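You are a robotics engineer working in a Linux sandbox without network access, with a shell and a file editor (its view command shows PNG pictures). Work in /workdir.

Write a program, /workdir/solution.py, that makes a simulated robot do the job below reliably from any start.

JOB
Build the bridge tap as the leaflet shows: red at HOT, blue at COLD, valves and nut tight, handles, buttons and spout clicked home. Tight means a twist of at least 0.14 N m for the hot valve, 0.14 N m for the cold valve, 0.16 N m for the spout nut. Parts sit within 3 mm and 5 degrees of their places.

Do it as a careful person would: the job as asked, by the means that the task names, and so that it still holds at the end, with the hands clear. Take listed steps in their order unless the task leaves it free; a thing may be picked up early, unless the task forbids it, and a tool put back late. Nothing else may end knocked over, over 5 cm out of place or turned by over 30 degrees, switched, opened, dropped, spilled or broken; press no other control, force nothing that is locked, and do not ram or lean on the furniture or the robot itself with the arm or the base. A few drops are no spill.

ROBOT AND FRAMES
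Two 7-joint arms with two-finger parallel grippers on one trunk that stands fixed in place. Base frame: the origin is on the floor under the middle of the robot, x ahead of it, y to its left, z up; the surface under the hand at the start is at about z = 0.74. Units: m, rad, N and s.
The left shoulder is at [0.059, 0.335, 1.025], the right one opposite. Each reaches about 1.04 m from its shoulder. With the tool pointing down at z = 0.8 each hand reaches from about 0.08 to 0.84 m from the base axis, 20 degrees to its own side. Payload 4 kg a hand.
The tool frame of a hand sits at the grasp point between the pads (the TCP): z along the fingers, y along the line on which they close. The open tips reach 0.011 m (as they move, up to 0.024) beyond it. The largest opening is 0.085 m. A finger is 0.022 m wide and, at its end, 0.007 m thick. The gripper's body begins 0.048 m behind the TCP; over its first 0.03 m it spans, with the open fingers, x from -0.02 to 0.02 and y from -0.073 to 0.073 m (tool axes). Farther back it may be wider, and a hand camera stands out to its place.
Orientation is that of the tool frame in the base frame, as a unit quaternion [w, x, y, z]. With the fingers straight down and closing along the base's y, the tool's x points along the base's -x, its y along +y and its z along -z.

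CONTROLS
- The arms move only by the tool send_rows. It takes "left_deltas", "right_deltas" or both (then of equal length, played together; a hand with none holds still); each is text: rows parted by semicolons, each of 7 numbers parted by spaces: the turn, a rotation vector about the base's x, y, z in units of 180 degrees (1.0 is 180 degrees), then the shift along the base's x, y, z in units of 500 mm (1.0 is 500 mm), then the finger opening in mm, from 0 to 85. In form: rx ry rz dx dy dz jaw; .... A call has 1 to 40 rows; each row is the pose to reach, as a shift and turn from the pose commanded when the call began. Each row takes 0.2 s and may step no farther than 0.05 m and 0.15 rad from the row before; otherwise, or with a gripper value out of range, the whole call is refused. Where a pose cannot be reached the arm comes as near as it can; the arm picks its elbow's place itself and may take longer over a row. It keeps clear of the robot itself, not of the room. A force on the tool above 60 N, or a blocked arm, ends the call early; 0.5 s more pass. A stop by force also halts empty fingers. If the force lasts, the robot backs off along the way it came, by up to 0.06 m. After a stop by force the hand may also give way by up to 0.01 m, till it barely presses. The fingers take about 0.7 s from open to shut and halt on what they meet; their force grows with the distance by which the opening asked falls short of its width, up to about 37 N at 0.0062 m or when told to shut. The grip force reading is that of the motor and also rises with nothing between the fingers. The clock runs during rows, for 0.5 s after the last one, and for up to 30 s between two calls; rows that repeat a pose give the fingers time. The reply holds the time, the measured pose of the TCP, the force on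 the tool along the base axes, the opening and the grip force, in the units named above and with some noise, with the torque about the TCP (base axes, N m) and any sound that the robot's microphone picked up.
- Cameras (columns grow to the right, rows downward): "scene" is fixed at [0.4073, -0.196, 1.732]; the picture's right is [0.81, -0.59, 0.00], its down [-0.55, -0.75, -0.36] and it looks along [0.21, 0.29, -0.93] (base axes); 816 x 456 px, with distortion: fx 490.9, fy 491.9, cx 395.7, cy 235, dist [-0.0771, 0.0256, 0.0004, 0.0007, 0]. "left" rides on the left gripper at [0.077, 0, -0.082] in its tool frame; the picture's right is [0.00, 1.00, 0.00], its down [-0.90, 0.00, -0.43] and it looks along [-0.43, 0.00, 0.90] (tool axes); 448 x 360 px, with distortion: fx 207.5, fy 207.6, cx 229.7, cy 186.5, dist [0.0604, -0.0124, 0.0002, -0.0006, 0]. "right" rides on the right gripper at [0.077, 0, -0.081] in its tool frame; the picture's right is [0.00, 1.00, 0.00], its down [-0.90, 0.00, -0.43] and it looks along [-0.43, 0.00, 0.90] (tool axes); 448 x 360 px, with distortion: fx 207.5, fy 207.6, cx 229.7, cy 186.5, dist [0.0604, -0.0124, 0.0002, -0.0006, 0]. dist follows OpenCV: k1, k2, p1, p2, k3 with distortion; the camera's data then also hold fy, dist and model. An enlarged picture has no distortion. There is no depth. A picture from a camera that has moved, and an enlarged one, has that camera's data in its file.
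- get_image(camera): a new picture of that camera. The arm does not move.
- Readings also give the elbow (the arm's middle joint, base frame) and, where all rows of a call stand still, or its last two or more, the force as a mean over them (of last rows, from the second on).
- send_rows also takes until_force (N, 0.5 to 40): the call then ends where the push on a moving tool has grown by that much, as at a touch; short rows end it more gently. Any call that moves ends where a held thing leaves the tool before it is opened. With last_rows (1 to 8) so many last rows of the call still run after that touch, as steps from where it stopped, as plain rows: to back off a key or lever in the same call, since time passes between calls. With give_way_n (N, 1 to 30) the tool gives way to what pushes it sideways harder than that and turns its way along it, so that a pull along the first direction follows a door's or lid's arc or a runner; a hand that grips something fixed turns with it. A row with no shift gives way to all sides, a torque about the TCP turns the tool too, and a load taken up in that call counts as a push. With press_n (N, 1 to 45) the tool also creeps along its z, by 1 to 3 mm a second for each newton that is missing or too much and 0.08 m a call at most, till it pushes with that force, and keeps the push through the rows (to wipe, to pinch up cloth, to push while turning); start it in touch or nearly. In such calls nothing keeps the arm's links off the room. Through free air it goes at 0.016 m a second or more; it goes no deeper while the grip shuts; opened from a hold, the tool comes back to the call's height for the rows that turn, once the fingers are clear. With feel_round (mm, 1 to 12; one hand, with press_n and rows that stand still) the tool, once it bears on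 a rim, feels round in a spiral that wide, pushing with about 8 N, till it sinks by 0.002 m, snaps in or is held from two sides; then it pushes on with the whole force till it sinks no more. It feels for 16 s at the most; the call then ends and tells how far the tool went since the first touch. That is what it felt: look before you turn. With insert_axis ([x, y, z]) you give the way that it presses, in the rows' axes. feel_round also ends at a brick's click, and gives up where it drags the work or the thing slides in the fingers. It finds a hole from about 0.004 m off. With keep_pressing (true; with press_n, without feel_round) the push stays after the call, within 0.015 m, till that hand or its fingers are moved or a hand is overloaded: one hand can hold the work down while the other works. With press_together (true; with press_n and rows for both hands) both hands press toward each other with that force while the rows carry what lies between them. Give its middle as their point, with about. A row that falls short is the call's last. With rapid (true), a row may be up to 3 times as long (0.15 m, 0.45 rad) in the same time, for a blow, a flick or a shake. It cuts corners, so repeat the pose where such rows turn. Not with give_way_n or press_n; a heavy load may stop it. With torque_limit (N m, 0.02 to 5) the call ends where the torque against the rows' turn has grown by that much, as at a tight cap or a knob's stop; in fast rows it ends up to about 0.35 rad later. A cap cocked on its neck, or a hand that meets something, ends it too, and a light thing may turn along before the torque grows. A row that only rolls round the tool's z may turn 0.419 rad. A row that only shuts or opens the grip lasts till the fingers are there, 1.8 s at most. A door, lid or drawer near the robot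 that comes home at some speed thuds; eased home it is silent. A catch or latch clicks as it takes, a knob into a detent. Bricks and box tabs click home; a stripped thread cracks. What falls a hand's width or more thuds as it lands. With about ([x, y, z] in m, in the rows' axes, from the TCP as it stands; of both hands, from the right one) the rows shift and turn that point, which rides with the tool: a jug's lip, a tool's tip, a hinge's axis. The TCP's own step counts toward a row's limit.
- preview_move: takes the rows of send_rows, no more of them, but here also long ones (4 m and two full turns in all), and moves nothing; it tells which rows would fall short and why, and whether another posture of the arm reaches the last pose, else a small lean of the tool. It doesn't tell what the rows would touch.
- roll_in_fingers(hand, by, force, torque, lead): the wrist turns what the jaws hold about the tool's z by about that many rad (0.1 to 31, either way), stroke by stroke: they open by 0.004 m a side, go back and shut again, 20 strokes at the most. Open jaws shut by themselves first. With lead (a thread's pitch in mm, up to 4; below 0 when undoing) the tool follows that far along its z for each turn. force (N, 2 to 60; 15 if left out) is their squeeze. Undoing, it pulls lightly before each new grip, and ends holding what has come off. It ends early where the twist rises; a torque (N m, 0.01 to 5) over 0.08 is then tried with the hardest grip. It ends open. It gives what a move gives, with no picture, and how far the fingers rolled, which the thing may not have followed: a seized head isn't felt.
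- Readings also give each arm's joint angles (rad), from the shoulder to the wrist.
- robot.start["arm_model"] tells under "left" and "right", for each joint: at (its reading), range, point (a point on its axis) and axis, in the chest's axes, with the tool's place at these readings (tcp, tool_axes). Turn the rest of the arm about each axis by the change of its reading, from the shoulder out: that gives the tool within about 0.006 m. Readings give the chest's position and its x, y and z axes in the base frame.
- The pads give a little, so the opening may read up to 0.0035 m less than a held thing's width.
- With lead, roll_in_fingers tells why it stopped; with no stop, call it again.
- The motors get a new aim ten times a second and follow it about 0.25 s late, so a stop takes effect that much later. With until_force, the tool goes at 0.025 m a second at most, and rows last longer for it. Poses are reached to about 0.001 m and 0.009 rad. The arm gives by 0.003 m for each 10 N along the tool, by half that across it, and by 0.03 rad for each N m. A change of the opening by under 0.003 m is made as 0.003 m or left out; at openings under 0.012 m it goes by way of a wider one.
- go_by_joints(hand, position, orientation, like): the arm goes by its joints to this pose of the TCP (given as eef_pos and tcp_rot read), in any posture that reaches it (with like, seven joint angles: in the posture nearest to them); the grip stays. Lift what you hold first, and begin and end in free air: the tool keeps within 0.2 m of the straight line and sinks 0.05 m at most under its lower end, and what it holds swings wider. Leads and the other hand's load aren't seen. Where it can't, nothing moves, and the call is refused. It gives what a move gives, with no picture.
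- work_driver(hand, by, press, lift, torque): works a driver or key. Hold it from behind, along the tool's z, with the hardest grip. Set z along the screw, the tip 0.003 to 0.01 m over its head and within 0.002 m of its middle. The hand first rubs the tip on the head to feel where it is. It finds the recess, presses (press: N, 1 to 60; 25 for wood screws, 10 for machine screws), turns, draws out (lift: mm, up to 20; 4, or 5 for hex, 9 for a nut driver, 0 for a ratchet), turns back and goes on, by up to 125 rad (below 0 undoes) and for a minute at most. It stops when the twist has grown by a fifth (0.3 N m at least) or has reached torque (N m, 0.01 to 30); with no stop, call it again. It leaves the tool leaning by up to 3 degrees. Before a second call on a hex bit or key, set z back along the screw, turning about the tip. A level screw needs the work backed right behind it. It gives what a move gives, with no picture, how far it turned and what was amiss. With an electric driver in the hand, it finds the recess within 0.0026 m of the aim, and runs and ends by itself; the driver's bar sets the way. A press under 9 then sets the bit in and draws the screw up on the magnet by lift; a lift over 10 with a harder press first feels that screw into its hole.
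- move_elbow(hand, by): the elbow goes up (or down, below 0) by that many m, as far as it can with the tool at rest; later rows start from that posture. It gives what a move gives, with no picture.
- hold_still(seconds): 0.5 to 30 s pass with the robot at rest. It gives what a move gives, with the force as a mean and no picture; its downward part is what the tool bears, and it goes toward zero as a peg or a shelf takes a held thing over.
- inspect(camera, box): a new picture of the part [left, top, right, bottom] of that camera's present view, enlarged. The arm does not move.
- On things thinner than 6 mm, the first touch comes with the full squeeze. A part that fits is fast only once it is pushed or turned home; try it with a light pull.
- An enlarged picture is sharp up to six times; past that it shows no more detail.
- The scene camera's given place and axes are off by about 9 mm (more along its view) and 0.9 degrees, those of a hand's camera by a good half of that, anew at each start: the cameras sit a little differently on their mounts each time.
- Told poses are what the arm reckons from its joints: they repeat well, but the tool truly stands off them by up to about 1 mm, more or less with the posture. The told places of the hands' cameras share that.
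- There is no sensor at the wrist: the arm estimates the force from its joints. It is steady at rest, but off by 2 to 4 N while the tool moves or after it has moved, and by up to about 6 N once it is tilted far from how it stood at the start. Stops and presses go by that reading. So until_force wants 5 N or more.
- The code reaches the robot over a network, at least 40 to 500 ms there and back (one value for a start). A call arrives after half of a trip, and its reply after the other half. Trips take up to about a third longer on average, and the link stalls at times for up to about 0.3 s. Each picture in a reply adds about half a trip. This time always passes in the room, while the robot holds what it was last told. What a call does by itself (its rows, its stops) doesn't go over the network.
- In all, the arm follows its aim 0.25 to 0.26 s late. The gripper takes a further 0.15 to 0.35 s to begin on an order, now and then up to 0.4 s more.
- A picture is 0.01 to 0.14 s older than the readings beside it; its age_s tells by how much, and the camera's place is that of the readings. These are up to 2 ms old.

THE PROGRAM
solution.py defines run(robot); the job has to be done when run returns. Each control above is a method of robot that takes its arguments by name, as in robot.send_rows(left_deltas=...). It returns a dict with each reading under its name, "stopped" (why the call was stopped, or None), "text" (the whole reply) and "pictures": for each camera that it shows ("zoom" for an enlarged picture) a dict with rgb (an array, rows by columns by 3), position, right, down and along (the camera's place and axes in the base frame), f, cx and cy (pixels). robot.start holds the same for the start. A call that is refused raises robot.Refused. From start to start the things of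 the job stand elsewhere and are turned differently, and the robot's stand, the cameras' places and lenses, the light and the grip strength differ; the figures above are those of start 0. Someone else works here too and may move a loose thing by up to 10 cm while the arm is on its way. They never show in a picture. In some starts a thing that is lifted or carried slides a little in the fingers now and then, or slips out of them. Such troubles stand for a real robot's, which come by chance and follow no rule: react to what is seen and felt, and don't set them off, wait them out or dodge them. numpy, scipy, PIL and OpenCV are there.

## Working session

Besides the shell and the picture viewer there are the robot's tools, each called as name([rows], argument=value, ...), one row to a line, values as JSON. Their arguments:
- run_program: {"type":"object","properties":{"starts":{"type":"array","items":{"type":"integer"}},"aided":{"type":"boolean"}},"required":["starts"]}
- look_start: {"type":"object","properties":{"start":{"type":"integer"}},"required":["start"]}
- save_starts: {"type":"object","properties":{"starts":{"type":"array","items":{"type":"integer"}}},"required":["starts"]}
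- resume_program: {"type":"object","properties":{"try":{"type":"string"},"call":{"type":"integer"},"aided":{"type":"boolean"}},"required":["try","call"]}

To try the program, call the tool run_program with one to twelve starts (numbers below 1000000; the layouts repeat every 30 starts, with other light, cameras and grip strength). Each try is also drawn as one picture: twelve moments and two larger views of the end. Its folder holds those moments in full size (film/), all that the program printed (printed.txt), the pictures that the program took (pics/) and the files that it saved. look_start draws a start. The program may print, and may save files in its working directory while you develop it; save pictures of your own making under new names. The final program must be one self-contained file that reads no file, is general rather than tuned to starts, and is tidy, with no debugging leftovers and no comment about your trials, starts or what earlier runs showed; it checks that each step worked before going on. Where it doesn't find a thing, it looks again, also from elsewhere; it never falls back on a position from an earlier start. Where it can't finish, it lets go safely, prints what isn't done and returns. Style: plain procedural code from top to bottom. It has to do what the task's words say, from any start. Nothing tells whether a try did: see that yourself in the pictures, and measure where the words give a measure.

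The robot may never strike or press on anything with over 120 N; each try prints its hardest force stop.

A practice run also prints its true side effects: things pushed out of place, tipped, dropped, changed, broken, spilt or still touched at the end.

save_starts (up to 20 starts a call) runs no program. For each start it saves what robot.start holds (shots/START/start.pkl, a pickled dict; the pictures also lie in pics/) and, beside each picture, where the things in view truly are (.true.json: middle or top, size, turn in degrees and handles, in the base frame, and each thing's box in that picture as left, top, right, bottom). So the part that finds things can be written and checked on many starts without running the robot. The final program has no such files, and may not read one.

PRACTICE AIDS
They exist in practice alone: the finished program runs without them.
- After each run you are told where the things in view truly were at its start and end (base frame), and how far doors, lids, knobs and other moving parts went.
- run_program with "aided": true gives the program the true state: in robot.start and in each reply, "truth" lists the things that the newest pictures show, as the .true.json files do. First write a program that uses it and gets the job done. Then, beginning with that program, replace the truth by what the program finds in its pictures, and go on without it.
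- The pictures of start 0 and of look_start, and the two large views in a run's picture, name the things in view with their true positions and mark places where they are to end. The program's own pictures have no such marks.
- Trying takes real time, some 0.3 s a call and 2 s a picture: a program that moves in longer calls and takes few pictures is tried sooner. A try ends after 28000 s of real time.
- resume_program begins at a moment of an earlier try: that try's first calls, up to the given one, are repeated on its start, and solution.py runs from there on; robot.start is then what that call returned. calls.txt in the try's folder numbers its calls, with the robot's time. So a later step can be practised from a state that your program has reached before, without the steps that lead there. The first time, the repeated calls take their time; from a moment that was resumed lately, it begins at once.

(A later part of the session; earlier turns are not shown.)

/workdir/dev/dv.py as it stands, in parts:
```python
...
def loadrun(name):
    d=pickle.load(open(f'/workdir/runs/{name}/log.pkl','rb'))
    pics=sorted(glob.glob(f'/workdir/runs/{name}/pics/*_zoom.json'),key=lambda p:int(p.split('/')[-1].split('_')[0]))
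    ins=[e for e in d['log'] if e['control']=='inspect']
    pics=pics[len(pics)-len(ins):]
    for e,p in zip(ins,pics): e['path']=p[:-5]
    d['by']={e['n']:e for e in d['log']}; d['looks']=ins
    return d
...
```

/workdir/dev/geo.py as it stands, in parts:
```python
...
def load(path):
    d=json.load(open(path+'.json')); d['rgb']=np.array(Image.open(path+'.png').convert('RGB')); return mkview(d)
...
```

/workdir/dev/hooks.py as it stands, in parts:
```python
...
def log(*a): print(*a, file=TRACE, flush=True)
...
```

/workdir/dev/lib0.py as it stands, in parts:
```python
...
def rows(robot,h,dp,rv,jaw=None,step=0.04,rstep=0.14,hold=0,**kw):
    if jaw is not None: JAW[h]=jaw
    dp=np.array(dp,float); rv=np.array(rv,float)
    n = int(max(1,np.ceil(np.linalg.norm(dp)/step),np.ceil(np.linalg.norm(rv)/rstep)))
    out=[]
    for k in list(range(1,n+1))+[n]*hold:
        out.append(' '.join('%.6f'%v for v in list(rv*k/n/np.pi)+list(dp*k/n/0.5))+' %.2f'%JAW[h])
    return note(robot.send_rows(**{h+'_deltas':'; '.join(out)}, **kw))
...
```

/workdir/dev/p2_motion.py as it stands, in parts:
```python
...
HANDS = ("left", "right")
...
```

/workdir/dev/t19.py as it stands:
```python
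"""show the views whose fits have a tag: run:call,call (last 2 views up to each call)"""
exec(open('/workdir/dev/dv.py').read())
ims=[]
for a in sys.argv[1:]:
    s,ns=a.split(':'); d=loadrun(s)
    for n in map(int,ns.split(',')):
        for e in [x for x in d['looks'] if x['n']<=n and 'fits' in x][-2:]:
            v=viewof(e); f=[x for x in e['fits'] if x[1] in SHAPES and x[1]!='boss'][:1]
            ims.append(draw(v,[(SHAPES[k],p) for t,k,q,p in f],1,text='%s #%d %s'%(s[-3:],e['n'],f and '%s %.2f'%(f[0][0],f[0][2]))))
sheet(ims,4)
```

View /workdir/runs/030_start24/film.png

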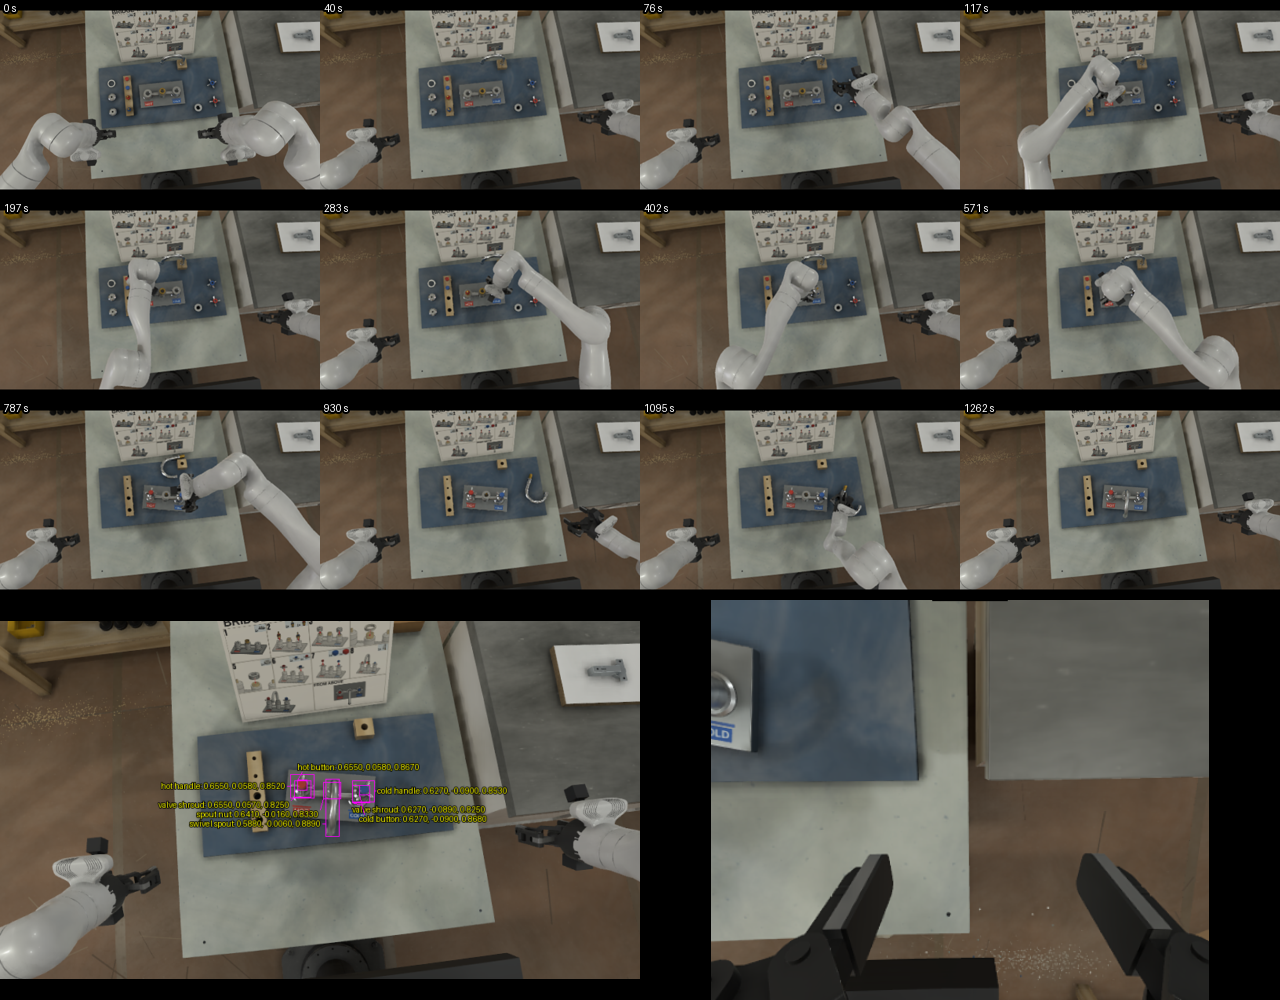

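```bash
cd /workdir; cat > dev/t21.py <<'E'
"""print calls: run a b"""
exec(open('/workdir/dev/dv.py').read())
d=pickle.load(open('/workdir/runs/%s/log.pkl'%sys.argv[1],'rb'))
for e in d['log']:
    if int(sys.argv[2])<=e['n']<=int(sys.argv[3]):
        a=e['arguments']; rows=[(k,v) for k,v in a.items() if k.endswith('deltas')]; r=e['reply']
        h=rows[0][0].split('_')[0] if rows else a.get('hand') or a.get('camera')
        print(e['n'],e['control'],h,len(rows[0][1].split(';')) if rows else '',[t for t in e['tag'] if t not in('send','nudge','go')][-2:],*[r.get(h+'_'+k) for k in('eef_pos','tcp_rot','force','grip_width','elbow','joint angles')] if h in HANDS and e['control']!='inspect' else '',r.get('stopped') or '',r.get('heard') or '')
        if len(sys.argv)>4 and rows and e['n']==int(sys.argv[4]):
            for row in rows[0][1].split(';'): v=np.array(row.split(),float); print('     ',(v[:3]*180).round(0),(v[3:6]*500).round(0),v[6])
E
python3 dev/t21.py 030_start24 398 408 407
```

```text
398 inspect right  ['look', 'look']  
399 send_rows right 7 ['approach', 'travel'] [0.7902, -0.0201, 0.825] [-0.054, 0.956, 0.19, 0.216] [-0.5, -0.1, -0.6] 0.03 [0.412, -0.2142, 1.2239] [0.333, 1.08, -0.161, 0.894, 0.171, 0.728, -0.086]  
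400 inspect right  ['look', 'look']  
401 send_rows right 5 ['close_on', 'go_exactly'] [0.8043, -0.0095, 0.7772] [-0.045, 0.934, 0.186, 0.301] [-5.4, -1.0, 7.9] 0.03 [0.4101, -0.1899, 1.212] [0.393, 1.11, -0.065, 1.084, 0.279, 0.34, -0.244]  
402 send_rows right 2 ['close_on', 'go_exactly'] [0.8042, -0.0089, 0.7768] [-0.043, 0.934, 0.187, 0.301] [-9.4, -1.4, 16.0] 0.0304 [0.4099, -0.1888, 1.212] [0.398, 1.112, -0.059, 1.084, 0.281, 0.34, -0.248]  
403 send_rows right 2 ['close_on', 'go_exactly'] [0.8043, -0.0088, 0.7767] [-0.044, 0.935, 0.185, 0.301] [-11.2, -1.0, 22.4] 0.0308 [0.4101, -0.1889, 1.211] [0.396, 1.114, -0.061, 1.079, 0.278, 0.344, -0.248]  
404 send_rows right 1 ['close_on', 'let_go'] [0.8043, -0.0088, 0.7767] [-0.045, 0.935, 0.185, 0.3] [-11.1, -0.9, 22.3] 0.0308 [0.4101, -0.1889, 1.211] [0.396, 1.114, -0.063, 1.079, 0.278, 0.344, -0.248]  
405 send_rows right 3 ['close_on', 'let_go'] [0.7851, -0.0224, 0.78] [-0.04, 0.935, 0.182, 0.303] [12.1, 3.2, -13.7] 0.03 [0.3981, -0.189, 1.2331] [0.412, 1.054, -0.023, 1.208, 0.281, 0.271, -0.278]  
406 go_by_joints left  ['scene_view', 'unwind'] [0.4768, 0.4175, 1.0043] [-0.002, 0.989, -0.001, 0.15] [0.5, 0.3, -1.5] 0.0848 [0.109, 0.3619, 1.441] [-0.489, 0.143, -0.255, 1.899, -0.045, 0.812, 0.269]  
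407 send_rows right 14 ['park', 'travel'] [0.4762, -0.4193, 1.0167] [0.003, 0.99, 0.001, 0.144] [0.6, 1.1, -1.3] 0.0852 [0.109, -0.3541, 1.442] [-0.349, 0.131, -0.096, 1.864, -0.072, 0.869, 0.295]  pop
      [0. 0. 0.] [ 0.  0. 42.] 85.0
      [0. 0. 0.] [ 0.  0. 84.] 85.0
      [-0.  2. -2.] [-28. -36.  97.] 85.0
      [-1.  3. -4.] [-56. -72. 110.] 85.0
      [-1.  5. -6.] [ -83. -108.  122.] 85.0
      [-1.  7. -8.] [-111. -144.  135.] 85.0
      [ -1.   8. -10.] [-139. -180.  148.] 85.0
      [ -2.  10. -12.] [-167. -217.  161.] 85.0
      [ -2.  12. -14.] [-194. -253.  174.] 85.0
      [ -2.  13. -16.] [-222. -289.  186.] 85.0
      [ -2.  15. -18.] [-250. -325.  199.] 85.0
      [ -2.  17. -20.] [-278. -361.  212.] 85.0
      [ -1.  19. -22.] [-305. -397.  225.] 85.0
      [ -1.  19. -22.] [-305. -397.  225.] 85.0
408 go_by_joints right  ['scene_view', 'unwind'] [0.4799, -0.4194, 1.0052] [0.002, 0.989, 0.0, 0.149] [0.7, 0.4, -0.7] 0.0852 [0.112, -0.3659, 1.4411] [-0.517, 0.155, -0.286, 1.885, -0.033, 0.817, 0.26]  
```

```bash
cd /workdir; python3 dev/t21.py 030_start24 401 401 401; python3 dev/t21.py 030_start24 402 402 402; python3 dev/t21.py 030_start24 405 405 405; python3 dev/t21.py 030_start24 432 437 433; python3 - <<'E'
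exec(open('/workdir/dev/dv.py').read())
d=loadrun('030_start24')
for n in (398,400):
    e=d['by'][n]
    for f in e['fits']: print(n,f[0],f[2]); print(f[3].round(3))
E
python3 dev/t19.py 030_start24:398,400,432
```

```text
401 send_rows right 5 ['close_on', 'go_exactly'] [0.8043, -0.0095, 0.7772] [-0.045, 0.934, 0.186, 0.301] [-5.4, -1.0, 7.9] 0.03 [0.4101, -0.1899, 1.212] [0.393, 1.11, -0.065, 1.084, 0.279, 0.34, -0.244]  
      [ 0. -5. -0.] [ -3.   1. -12.] 29.6
      [  1. -10.  -1.] [ -6.   2. -25.] 29.6
      [  1. -10.  -1.] [  4.   5. -40.] 29.6
      [  1. -10.  -1.] [ 14.   9. -55.] 29.6
      [  1. -10.  -1.] [ 14.   9. -55.] 29.6
402 send_rows right 2 ['close_on', 'go_exactly'] [0.8042, -0.0089, 0.7768] [-0.043, 0.934, 0.187, 0.301] [-9.4, -1.4, 16.0] 0.0304 [0.4099, -0.1888, 1.212] [0.398, 1.112, -0.059, 1.084, 0.281, 0.34, -0.248]  
      [-0.  0. -0.] [ 0. -1. -7.] 29.6
      [-0.  0. -0.] [ 0. -1. -7.] 29.6
405 send_rows right 3 ['close_on', 'let_go'] [0.7851, -0.0224, 0.78] [-0.04, 0.935, 0.182, 0.303] [12.1, 3.2, -13.7] 0.03 [0.3981, -0.189, 1.2331] [0.412, 1.054, -0.023, 1.208, 0.281, 0.271, -0.278]  
      [0. 0. 0.] [-11.  -4.  17.] 29.6
      [0. 0. 0.] [-23.  -8.  34.] 29.6
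      [0. 0. 0.] [-23.  -8.  34.] 29.6
432 inspect left  ['look', 'look']  
433 send_rows left 5 ['close_on', 'go_exactly'] [0.8158, -0.0176, 0.778] [0.02, 0.94, -0.174, 0.294] [-3.7, 1.2, 4.3] 0.0296 [0.412, 0.1661, 1.188] [0.449, 1.175, -0.072, 0.913, 0.391, 0.496, -0.382]  
      [ 1. -5.  0.] [ -1.  -1. -10.] 29.6
      [ 1. -9.  0.] [ -1.  -2. -19.] 29.6
      [ 1. -9.  0.] [  7.  -4. -32.] 29.6
      [ 1. -9.  0.] [ 15.  -6. -44.] 29.6
      [ 1. -9.  0.] [ 15.  -6. -44.] 29.6
434 send_rows left 2 ['close_on', 'go_exactly'] [0.8158, -0.0182, 0.7777] [0.023, 0.937, -0.181, 0.297] [-8.1, 2.1, 8.9] 0.03 [0.4129, 0.1689, 1.1889] [0.443, 1.173, -0.08, 0.925, 0.393, 0.476, -0.368]  
435 send_rows left 2 ['close_on', 'go_exactly'] [0.8159, -0.0179, 0.7778] [0.02, 0.939, -0.177, 0.296] [-12.1, 2.0, 13.9] 0.03 [0.412, 0.166, 1.187] [0.449, 1.175, -0.072, 0.913, 0.391, 0.492, -0.377]  
436 send_rows left 1 ['close_on', 'let_go'] [0.8159, -0.0179, 0.7778] [0.02, 0.939, -0.177, 0.296] [-12.0, 2.1, 13.9] 0.03 [0.412, 0.166, 1.187] [0.449, 1.175, -0.072, 0.913, 0.391, 0.492, -0.377]  
437 send_rows left 3 ['close_on', 'let_go'] [0.7971, -0.0078, 0.7903] [0.009, 0.942, -0.173, 0.287] [-0.7, 0.3, -2.2] 0.0292 [0.3988, 0.1651, 1.2122] [0.466, 1.11, -0.042, 1.009, 0.394, 0.485, -0.41]  
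398 best_pose 0.7236111111111111
[[-0.98   0.178  0.084  0.882]
 [ 0.079 -0.039  0.996 -0.151]
 [ 0.18   0.983  0.025  0.75 ]
 [ 0.     0.     0.     1.   ]]
400 close_look 0.7289719626168224
[[-0.996  0.008  0.09   0.88 ]
 [ 0.09  -0.051  0.995 -0.152]
 [ 0.013  0.999  0.05   0.75 ]
 [ 0.     0.     0.     1.   ]]
```

View /workdir/pics/a.png

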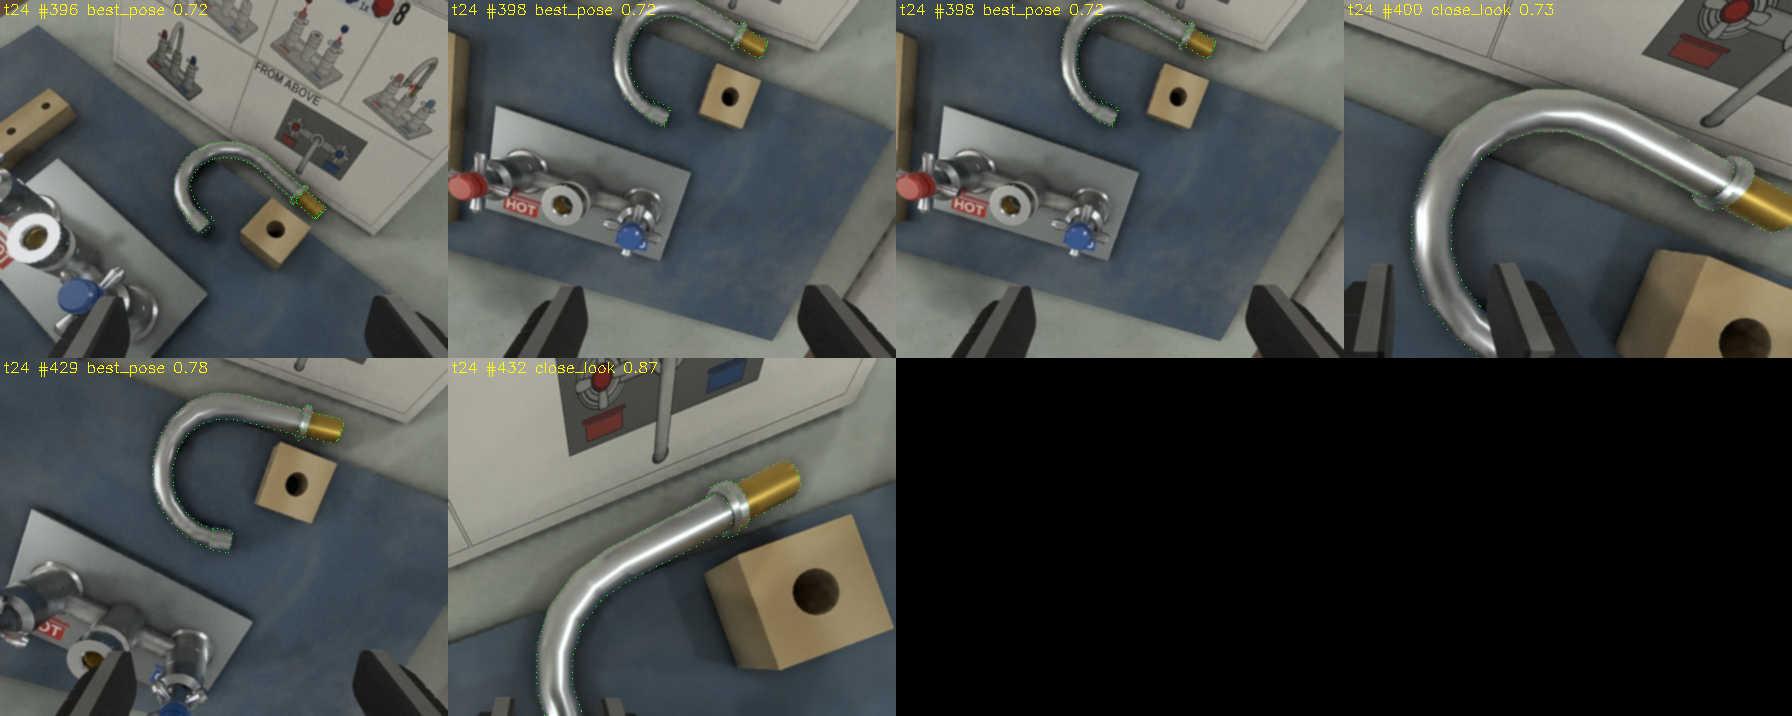

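```bash
cd /workdir
echo "pops:"; grep -l "'pop'" runs/*/trace.txt runs/*/printed.txt
echo "site q:"; cat runs/02[4789]*/trace.txt runs/03*/trace.txt | awk '$1=="sight_site"{print $6}' | sort -n | uniq -c | awk '{printf "%s:%s ",$2,$1}'; echo
grep -h "sight_site" runs/02[4789]*/trace.txt | awk '$6<0.56' | cut -c1-150
python3 dev/t20.py 022_start35:438,445 019_start16:420 2>&1 | tail -5; grep -n "sight_held" runs/019_start16/printed.txt runs/019_start24/printed.txt | grep spout | head -8 | cut -c1-200
```

```text
pops:
runs/030_start24/trace.txt
site q:
0.32:1 0.35:1 0.38:1 0.40:1 0.41:1 0.42:2 0.43:1 0.44:1 0.48:1 0.49:2 0.50:4 0.51:3 0.52:2 0.53:3 0.54:6 0.55:7 0.56:7 0.57:4 0.58:6 0.59:10 0.60:11 0.61:10 0.62:7 0.63:5 0.64:16 0.65:14 0.66:7 0.67:16 0.68:10 0.69:5 0.70:13 0.71:15 0.72:17 0.73:17 0.74:10 0.75:13 0.76:7 0.77:10 0.78:12 0.79:4 0.80:9 0.81:10 0.82:14 0.83:11 0.84:11 0.85:4 0.86:4 0.87:6 0.88:3 0.89:2 0.90:1 0.91:1 0.92:1 0.93:2 
  sight_site   #276 580s site   q 0.54 [664.4  -1.  751. ] tilt 0>0 yaw 0.2 | [0.665, 0.0, 0.792] 0.751 y-90.0 t0
  sight_site   #236 431s site   q 0.41 [663.7   0.4 750.9] tilt 0>-0 yaw 0.0 | [0.665, 0.0, 0.792] 0.751 y-90.0 t0
  sight_site   #325 660s site   q 0.52 [665.1 -74.5 750.9] tilt 0>0 yaw -0.2 | [0.665, 0.0, 0.792] 0.751 y-90.0 t0
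  sight_site   #231 520s site   q 0.43 [665.8  -0.1 751. ] tilt 0>0 yaw -0.5 | [0.665, 0.0, 0.792] 0.751 y-90.0 t0
  sight_site   #247 459s site   q 0.50 [664.8  -0.3 750.8] tilt 0>0 yaw -0.6 | [0.665, 0.0, 0.792] 0.751 y-90.0 t0
  sight_site   #228 478s site   q 0.51 [665.4  -0.6 751. ] tilt 0>-0 yaw -0.1 | [0.665, 0.0, 0.792] 0.751 y-90.0 t0
  sight_site   #343 726s site   q 0.50 [665.6 -74.8 751. ] tilt 0>0 yaw -0.4 | [0.665, 0.0, 0.792] 0.751 y-90.0 t0
  sight_site   #349 684s site   q 0.53 [664.2 -74.8 750.4] tilt 0>0 yaw -0.6 | [0.665, 0.0, 0.792] 0.751 y-90.0 t0
  sight_site   #75 96s column q 0.53 [665.1  74.9 751.4] tilt 0>0 yaw 0.0 
  sight_site   #400 745s site   q 0.51 [665.8 -74.9 751.4] tilt 0>-0 yaw 0.7 | [0.666, 0.0, 0.792] 0.751 y-90.0 t0
  sight_site   #343 815s site   q 0.54 [664.9 -75.9 751. ] tilt 0>0 yaw 0.6 | [0.665, 0.0, 0.792] 0.751 y-90.0 t0
  sight_site   #438 1044s site   q 0.50 [666.1 -75.2 750.3] tilt 0>0 yaw 0.9 | [0.665, 0.0, 0.792] 0.751 y-90.0 t0
  sight_site   #396 750s site   q 0.54 [664.3 -77.2 750.1] tilt 0>0 yaw -1.4 | [0.665, 0.0, 0.792] 0.751 y-90.0 t0
  sight_site   #737 1705s site   q 0.55 [664.3  73.5 750.8] tilt 0>0 yaw 0.3 | [0.665, 0.0, 0.792] 0.751 y-90.0 t0
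  sight_site   #156 281s column q 0.53 [664.8 -75.  751. ] tilt 0>-0 yaw -0.1 
  sight_site   #348 643s site   q 0.49 [664.9   0.4 751. ] tilt 0>0 yaw -0.1 | [0.665, 0.0, 0.792] 0.751 y-90.0 t0
  sight_site   #653 1480s site   q 0.55 [664.7  75.5 751. ] tilt 0>0 yaw 0.3 | [0.665, 0.0, 0.792] 0.751 y-90.0 t0
  sight_site   #557 1206s site   q 0.55 [665.5 -75.7 750.5] tilt 0>0 yaw 0.4 | [0.665, 0.0, 0.792] 0.751 y-90.0 t0
  sight_site   #109 274s column q 0.54 [664.7 -75.5 751.2] tilt 0>0 yaw -0.1 
  sight_site   #75 110s column q 0.35 [664.6  74.7 751.1] tilt 0>0 yaw -0.0 
  sight_site   #126 261s column q 0.49 [664.5 -75.2 751.1] tilt 0>0 yaw -0.0 
  sight_site   #345 705s site   q 0.54 [665.3 -75.2 751.1] tilt 0>0 yaw 0.3 
  sight_site   #121 263s column q 0.55 [666.1 -74.4 751.2] tilt 0>0 yaw -0.6 
  sight_site   #354 693s site   q 0.52 [664.7 -75.1 750.8] tilt 0>0 yaw -0.7 
  sight_site   #378 730s site   q 0.55 [664.7  75.  750.8] tilt 0>0 yaw -0.2 
  sight_site   #353 648s site   q 0.50 [664.9 -75.3 750.7] tilt 0>0 yaw -0.3 
  sight_site   #240 447s site   q 0.42 [663.1   0.5 750.6] tilt 0>0 yaw -0.4 
  sight_site   #237 434s site   q 0.44 [664.1  -0.2 751. ] tilt 0>0 yaw 0.0 
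  sight_site   #385 671s site   q 0.54 [664.7  74.9 751. ] tilt 0>0 yaw 0.6 
  sight_site   #385 713s site   q 0.55 [666.6 -77.4 752.2] tilt 0>-0 yaw 0.4 
  sight_site   #411 752s site   q 0.48 [667.2  73.  752.2] tilt 0>-0 yaw 0.6 
  sight_site   #236 428s site   q 0.55 [665.6   0.2 751.3] tilt 0>-0 yaw -0.1 | [0.665, 0.0, 0.792] 0.751 y-90.0 t0
  sight_site   #336 616s site   q 0.51 [665.4 -75.  750.8] tilt 0>0 yaw -0.4 | [0.665, 0.0, 0.792] 0.751 y-90.0 t0
                        ~~~~~~~~~~~~~^^^^^^^^^^^^^^^^^^^^^^^^^^^^^^^
  File "<string>", line 82, in watching_ways
  File "<string>", line 140, in viewing_pose
  File "<string>", line 87, in obstacles
KeyError: 'wood'
runs/019_start16/printed.txt:140:  sight_held4  #428 736s spout  q 0.00 [632.2 -43.1 866.4] tilt 0>-0 yaw 179.8 | [0.578, -0.044, 0.945] 0.867 y-89.0 t0
runs/019_start16/printed.txt:141:  sight_held4  #431 739s spout  q 0.00 [632.6 -43.5 866.4] tilt 0>-0 yaw 179.9 | [0.579, -0.044, 0.945] 0.867 y-89.0 t0
runs/019_start16/printed.txt:142:  sight_held4  #434 743s spout  q 0.00 [632.9 -43.6 866.6] tilt 0>-0 yaw 179.9 | [0.579, -0.045, 0.945] 0.867 y-89.0 t0
runs/019_start16/printed.txt:182:  sight_held1  #543 1060s spout  q 0.73 [ 481.5 -280.2  863.7] tilt 91>-0 yaw 90.0 | [0.559, -0.226, 0.862] 0.848 y-14.0 t91
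runs/019_start16/printed.txt:184:  sight_held1  #547 1064s spout  q 0.78 [ 482.4 -280.5  883.4] tilt 90>-0 yaw 89.9 | [0.56, -0.227, 0.883] 0.87 y-44.0 t90
runs/019_start16/printed.txt:187:  sight_held1  #551 1067s spout  q 0.80 [ 483.5 -280.7  893.1] tilt 89>-0 yaw 89.9 | [0.561, -0.227, 0.895] 0.881 y-159.0 t89
runs/019_start24/printed.txt:132:  sight_held1  #398 712s spout  q 0.72 [633.  -44.4 867.3] tilt 0>-0 yaw 178.8 | [0.579, -0.046, 0.944] 0.866 y-88.0 t0
runs/019_start24/printed.txt:135:  sight_held1  #401 715s spout  q 0.74 [666.2  -0.6 851.9] tilt 0>-0 yaw 179.6 | [0.612, -0.003, 0.926] 0.848 y-87.0 t0
```

```bash
cd /workdir; grep "LOST" runs/024*/trace.txt runs/028*/trace.txt runs/029*/trace.txt runs/022*/printed.txt runs/019*/printed.txt | grep -v spout | sed 's/runs\///; s/\/trace.txt//; s/\/printed.txt//' | cut -c1-130; grep -n "left the tool" runs/024*/trace.txt runs/028*/trace.txt runs/022*/printed.txt runs/019*/printed.txt | sed 's/runs\///; s/\/trace.txt//; s/\/printed.txt//' | cut -c1-90
```

```text
024_start106:  LOST #123 221s valve [0.595 0.179 0.803] ['put_down'] [0.008, 0.0851]
024_start106:  LOST #197 460s shroud [0.595 0.269 0.763] ['take'] [0.055, 0.0851]
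024_start106:  LOST #253 536s nut [ 0.625 -0.025  0.771] ['bring'] [0.0851, 0.0]
024_start110:  LOST #163 335s shroud [0.596 0.271 0.763] ['take'] [0.0552, 0.0853]
024_start111:  LOST #262 572s handle [ 0.695 -0.281  0.764] ['take'] [0.0851, 0.0384]
024_start113:  LOST #214 413s ring [0.723 0.207 0.777] ['bring'] [0.0, 0.0853]
024_start113:  LOST #251 466s nut [ 0.626 -0.025  0.771] ['bring'] [0.0848, 0.0]
024_start113:  LOST #352 649s handle [ 0.607 -0.154  0.764] ['bring'] [0.0848, 0.0]
024_start114:  LOST #355 838s button [ 0.665 -0.076  0.869] ['sight_placed'] [0.0851, 0.0848]
024_start114:  LOST #404 966s button [ 0.675 -0.215  0.751] ['put_down'] [0.0851, 0.0216]
024_start115:  LOST #160 399s shroud [0.621 0.003 0.775] ['bring'] [0.0, 0.0847]
024_start116:  LOST #368 664s button [ 0.664 -0.076  0.868] ['sight_placed'] [0.0853, 0.0853]
024_start117:  LOST #191 414s shroud [0.659 0.219 0.763] ['bring'] [0.0004, 0.0851]
024_start117:  LOST #395 795s button [ 0.665 -0.073  0.867] ['sight_placed'] [0.0851, 0.0851]
024_start117:  LOST #465 1107s button [ 0.621 -0.069  0.82 ] ['take'] [0.0851, 0.0364]
024_start117:  LOST #505 1261s button [ 0.652 -0.05   0.789] ['lay_better'] [0.0851, 0.0851]
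024_start117:  LOST #545 1445s button [ 0.651 -0.05   0.784] ['lay_better'] [0.0851, 0.0851]
024_start117:  LOST #609 1755s button [ 0.677 -0.074  0.75 ] ['lay_better'] [0.0851, 0.0851]
028_start130:  LOST #227 460s nut [ 0.57  -0.185  0.759] ['take'] [0.0851, 0.0552]
028_start136:  LOST #124 226s valve [0.598 0.178 0.804] ['put_down'] [0.008, 0.0851]
022_start35:  LOST #158 367s shroud [0.674 0.27  0.763] ['take'] [0.0553, 0.0853]
022_start35:  LOST #241 480s nut [ 0.582 -0.15   0.759] ['bring'] [0.0853, 0.0]
022_start36:  LOST #235 462s nut [ 0.616 -0.048  0.771] ['bring'] [0.0851, 0.0]
022_start36:  LOST #259 514s nut [0.636 0.27  0.751] ['put_down'] [0.0409, 0.0847]
022_start37:  LOST #223 443s nut [ 0.569 -0.184  0.758] ['take'] [0.0853, 0.0552]
022_start38:  LOST #319 671s handle [ 0.595 -0.281  0.765] ['bring'] [0.0851, 0.0]
019_start18:  LOST #268 597s handle [ 0.695 -0.28   0.764] ['take'] [0.0853, 0.0381]
019_start23:  LOST #191 417s shroud [0.658 0.212 0.785] ['bring'] [0.0, 0.0851]
019_start25:  LOST #193 426s shroud [0.611 0.173 0.785] ['bring'] [0.0, 0.085]
019_start26:  LOST #189 383s shroud [0.648 0.176 0.784] ['bring'] [0.0, 0.0851]
019_start28:  LOST #162 324s shroud [0.595 0.271 0.763] ['take'] [0.0552, 0.0851]
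019_start28:  LOST #223 418s ring [0.704 0.177 0.787] ['bring'] [0.0, 0.0851]
019_start28:  LOST #241 452s ring [0.635 0.271 0.752] ['put_down'] [0.0408, 0.0851]
024_start106:31:   ! #119 216s ['bring', 'lift'] {'stopped': 'stopped in row 3 (left hand)
024_start106:88:   ! #253 536s ['line_up', 'travel'] {'stopped': 'stopped in row 9 (right 
024_start113:59:   ! #214 413s ['line_up', 'travel'] {'stopped': 'stopped in row 7 (left h
024_start113:75:   ! #250 465s ['line_up', 'travel'] {'stopped': 'stopped in row 9 (right 
024_start113:112:   ! #352 649s ['line_up', 'travel'] {'stopped': 'stopped in row 8 (right
024_start115:45:   ! #159 398s ['line_up', 'travel'] {'stopped': 'stopped in row 11 (left 
024_start117:51:   ! #191 414s ['line_up', 'travel'] {'stopped': 'stopped in row 4 (left h
028_start136:32:   ! #120 221s ['bring', 'lift'] {'stopped': 'stopped in row 3 (left hand)
022_start35:78:   ! #241 480s ['line_up', 'travel'] {'stopped': 'stopped in row 4 (right h
022_start36:67:   ! #235 462s ['line_up', 'travel'] {'stopped': 'stopped in row 8 (right h
022_start38:94:   ! #319 671s ['line_up', 'travel'] {'stopped': 'stopped in row 4 (right h
019_start23:51:   ! #190 416s ['set_in', 'travel'] {'stopped': 'stopped in row 5 (left han
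019_start25:51:   ! #192 424s ['set_in', 'travel'] {'stopped': 'stopped in row 6 (left han
019_start26:51:   ! #189 383s ['set_in', 'travel'] {'stopped': 'stopped in row 6 (left han
019_start28:66:   ! #222 417s ['set_in', 'travel'] {'stopped': 'stopped in row 8 (left han
```

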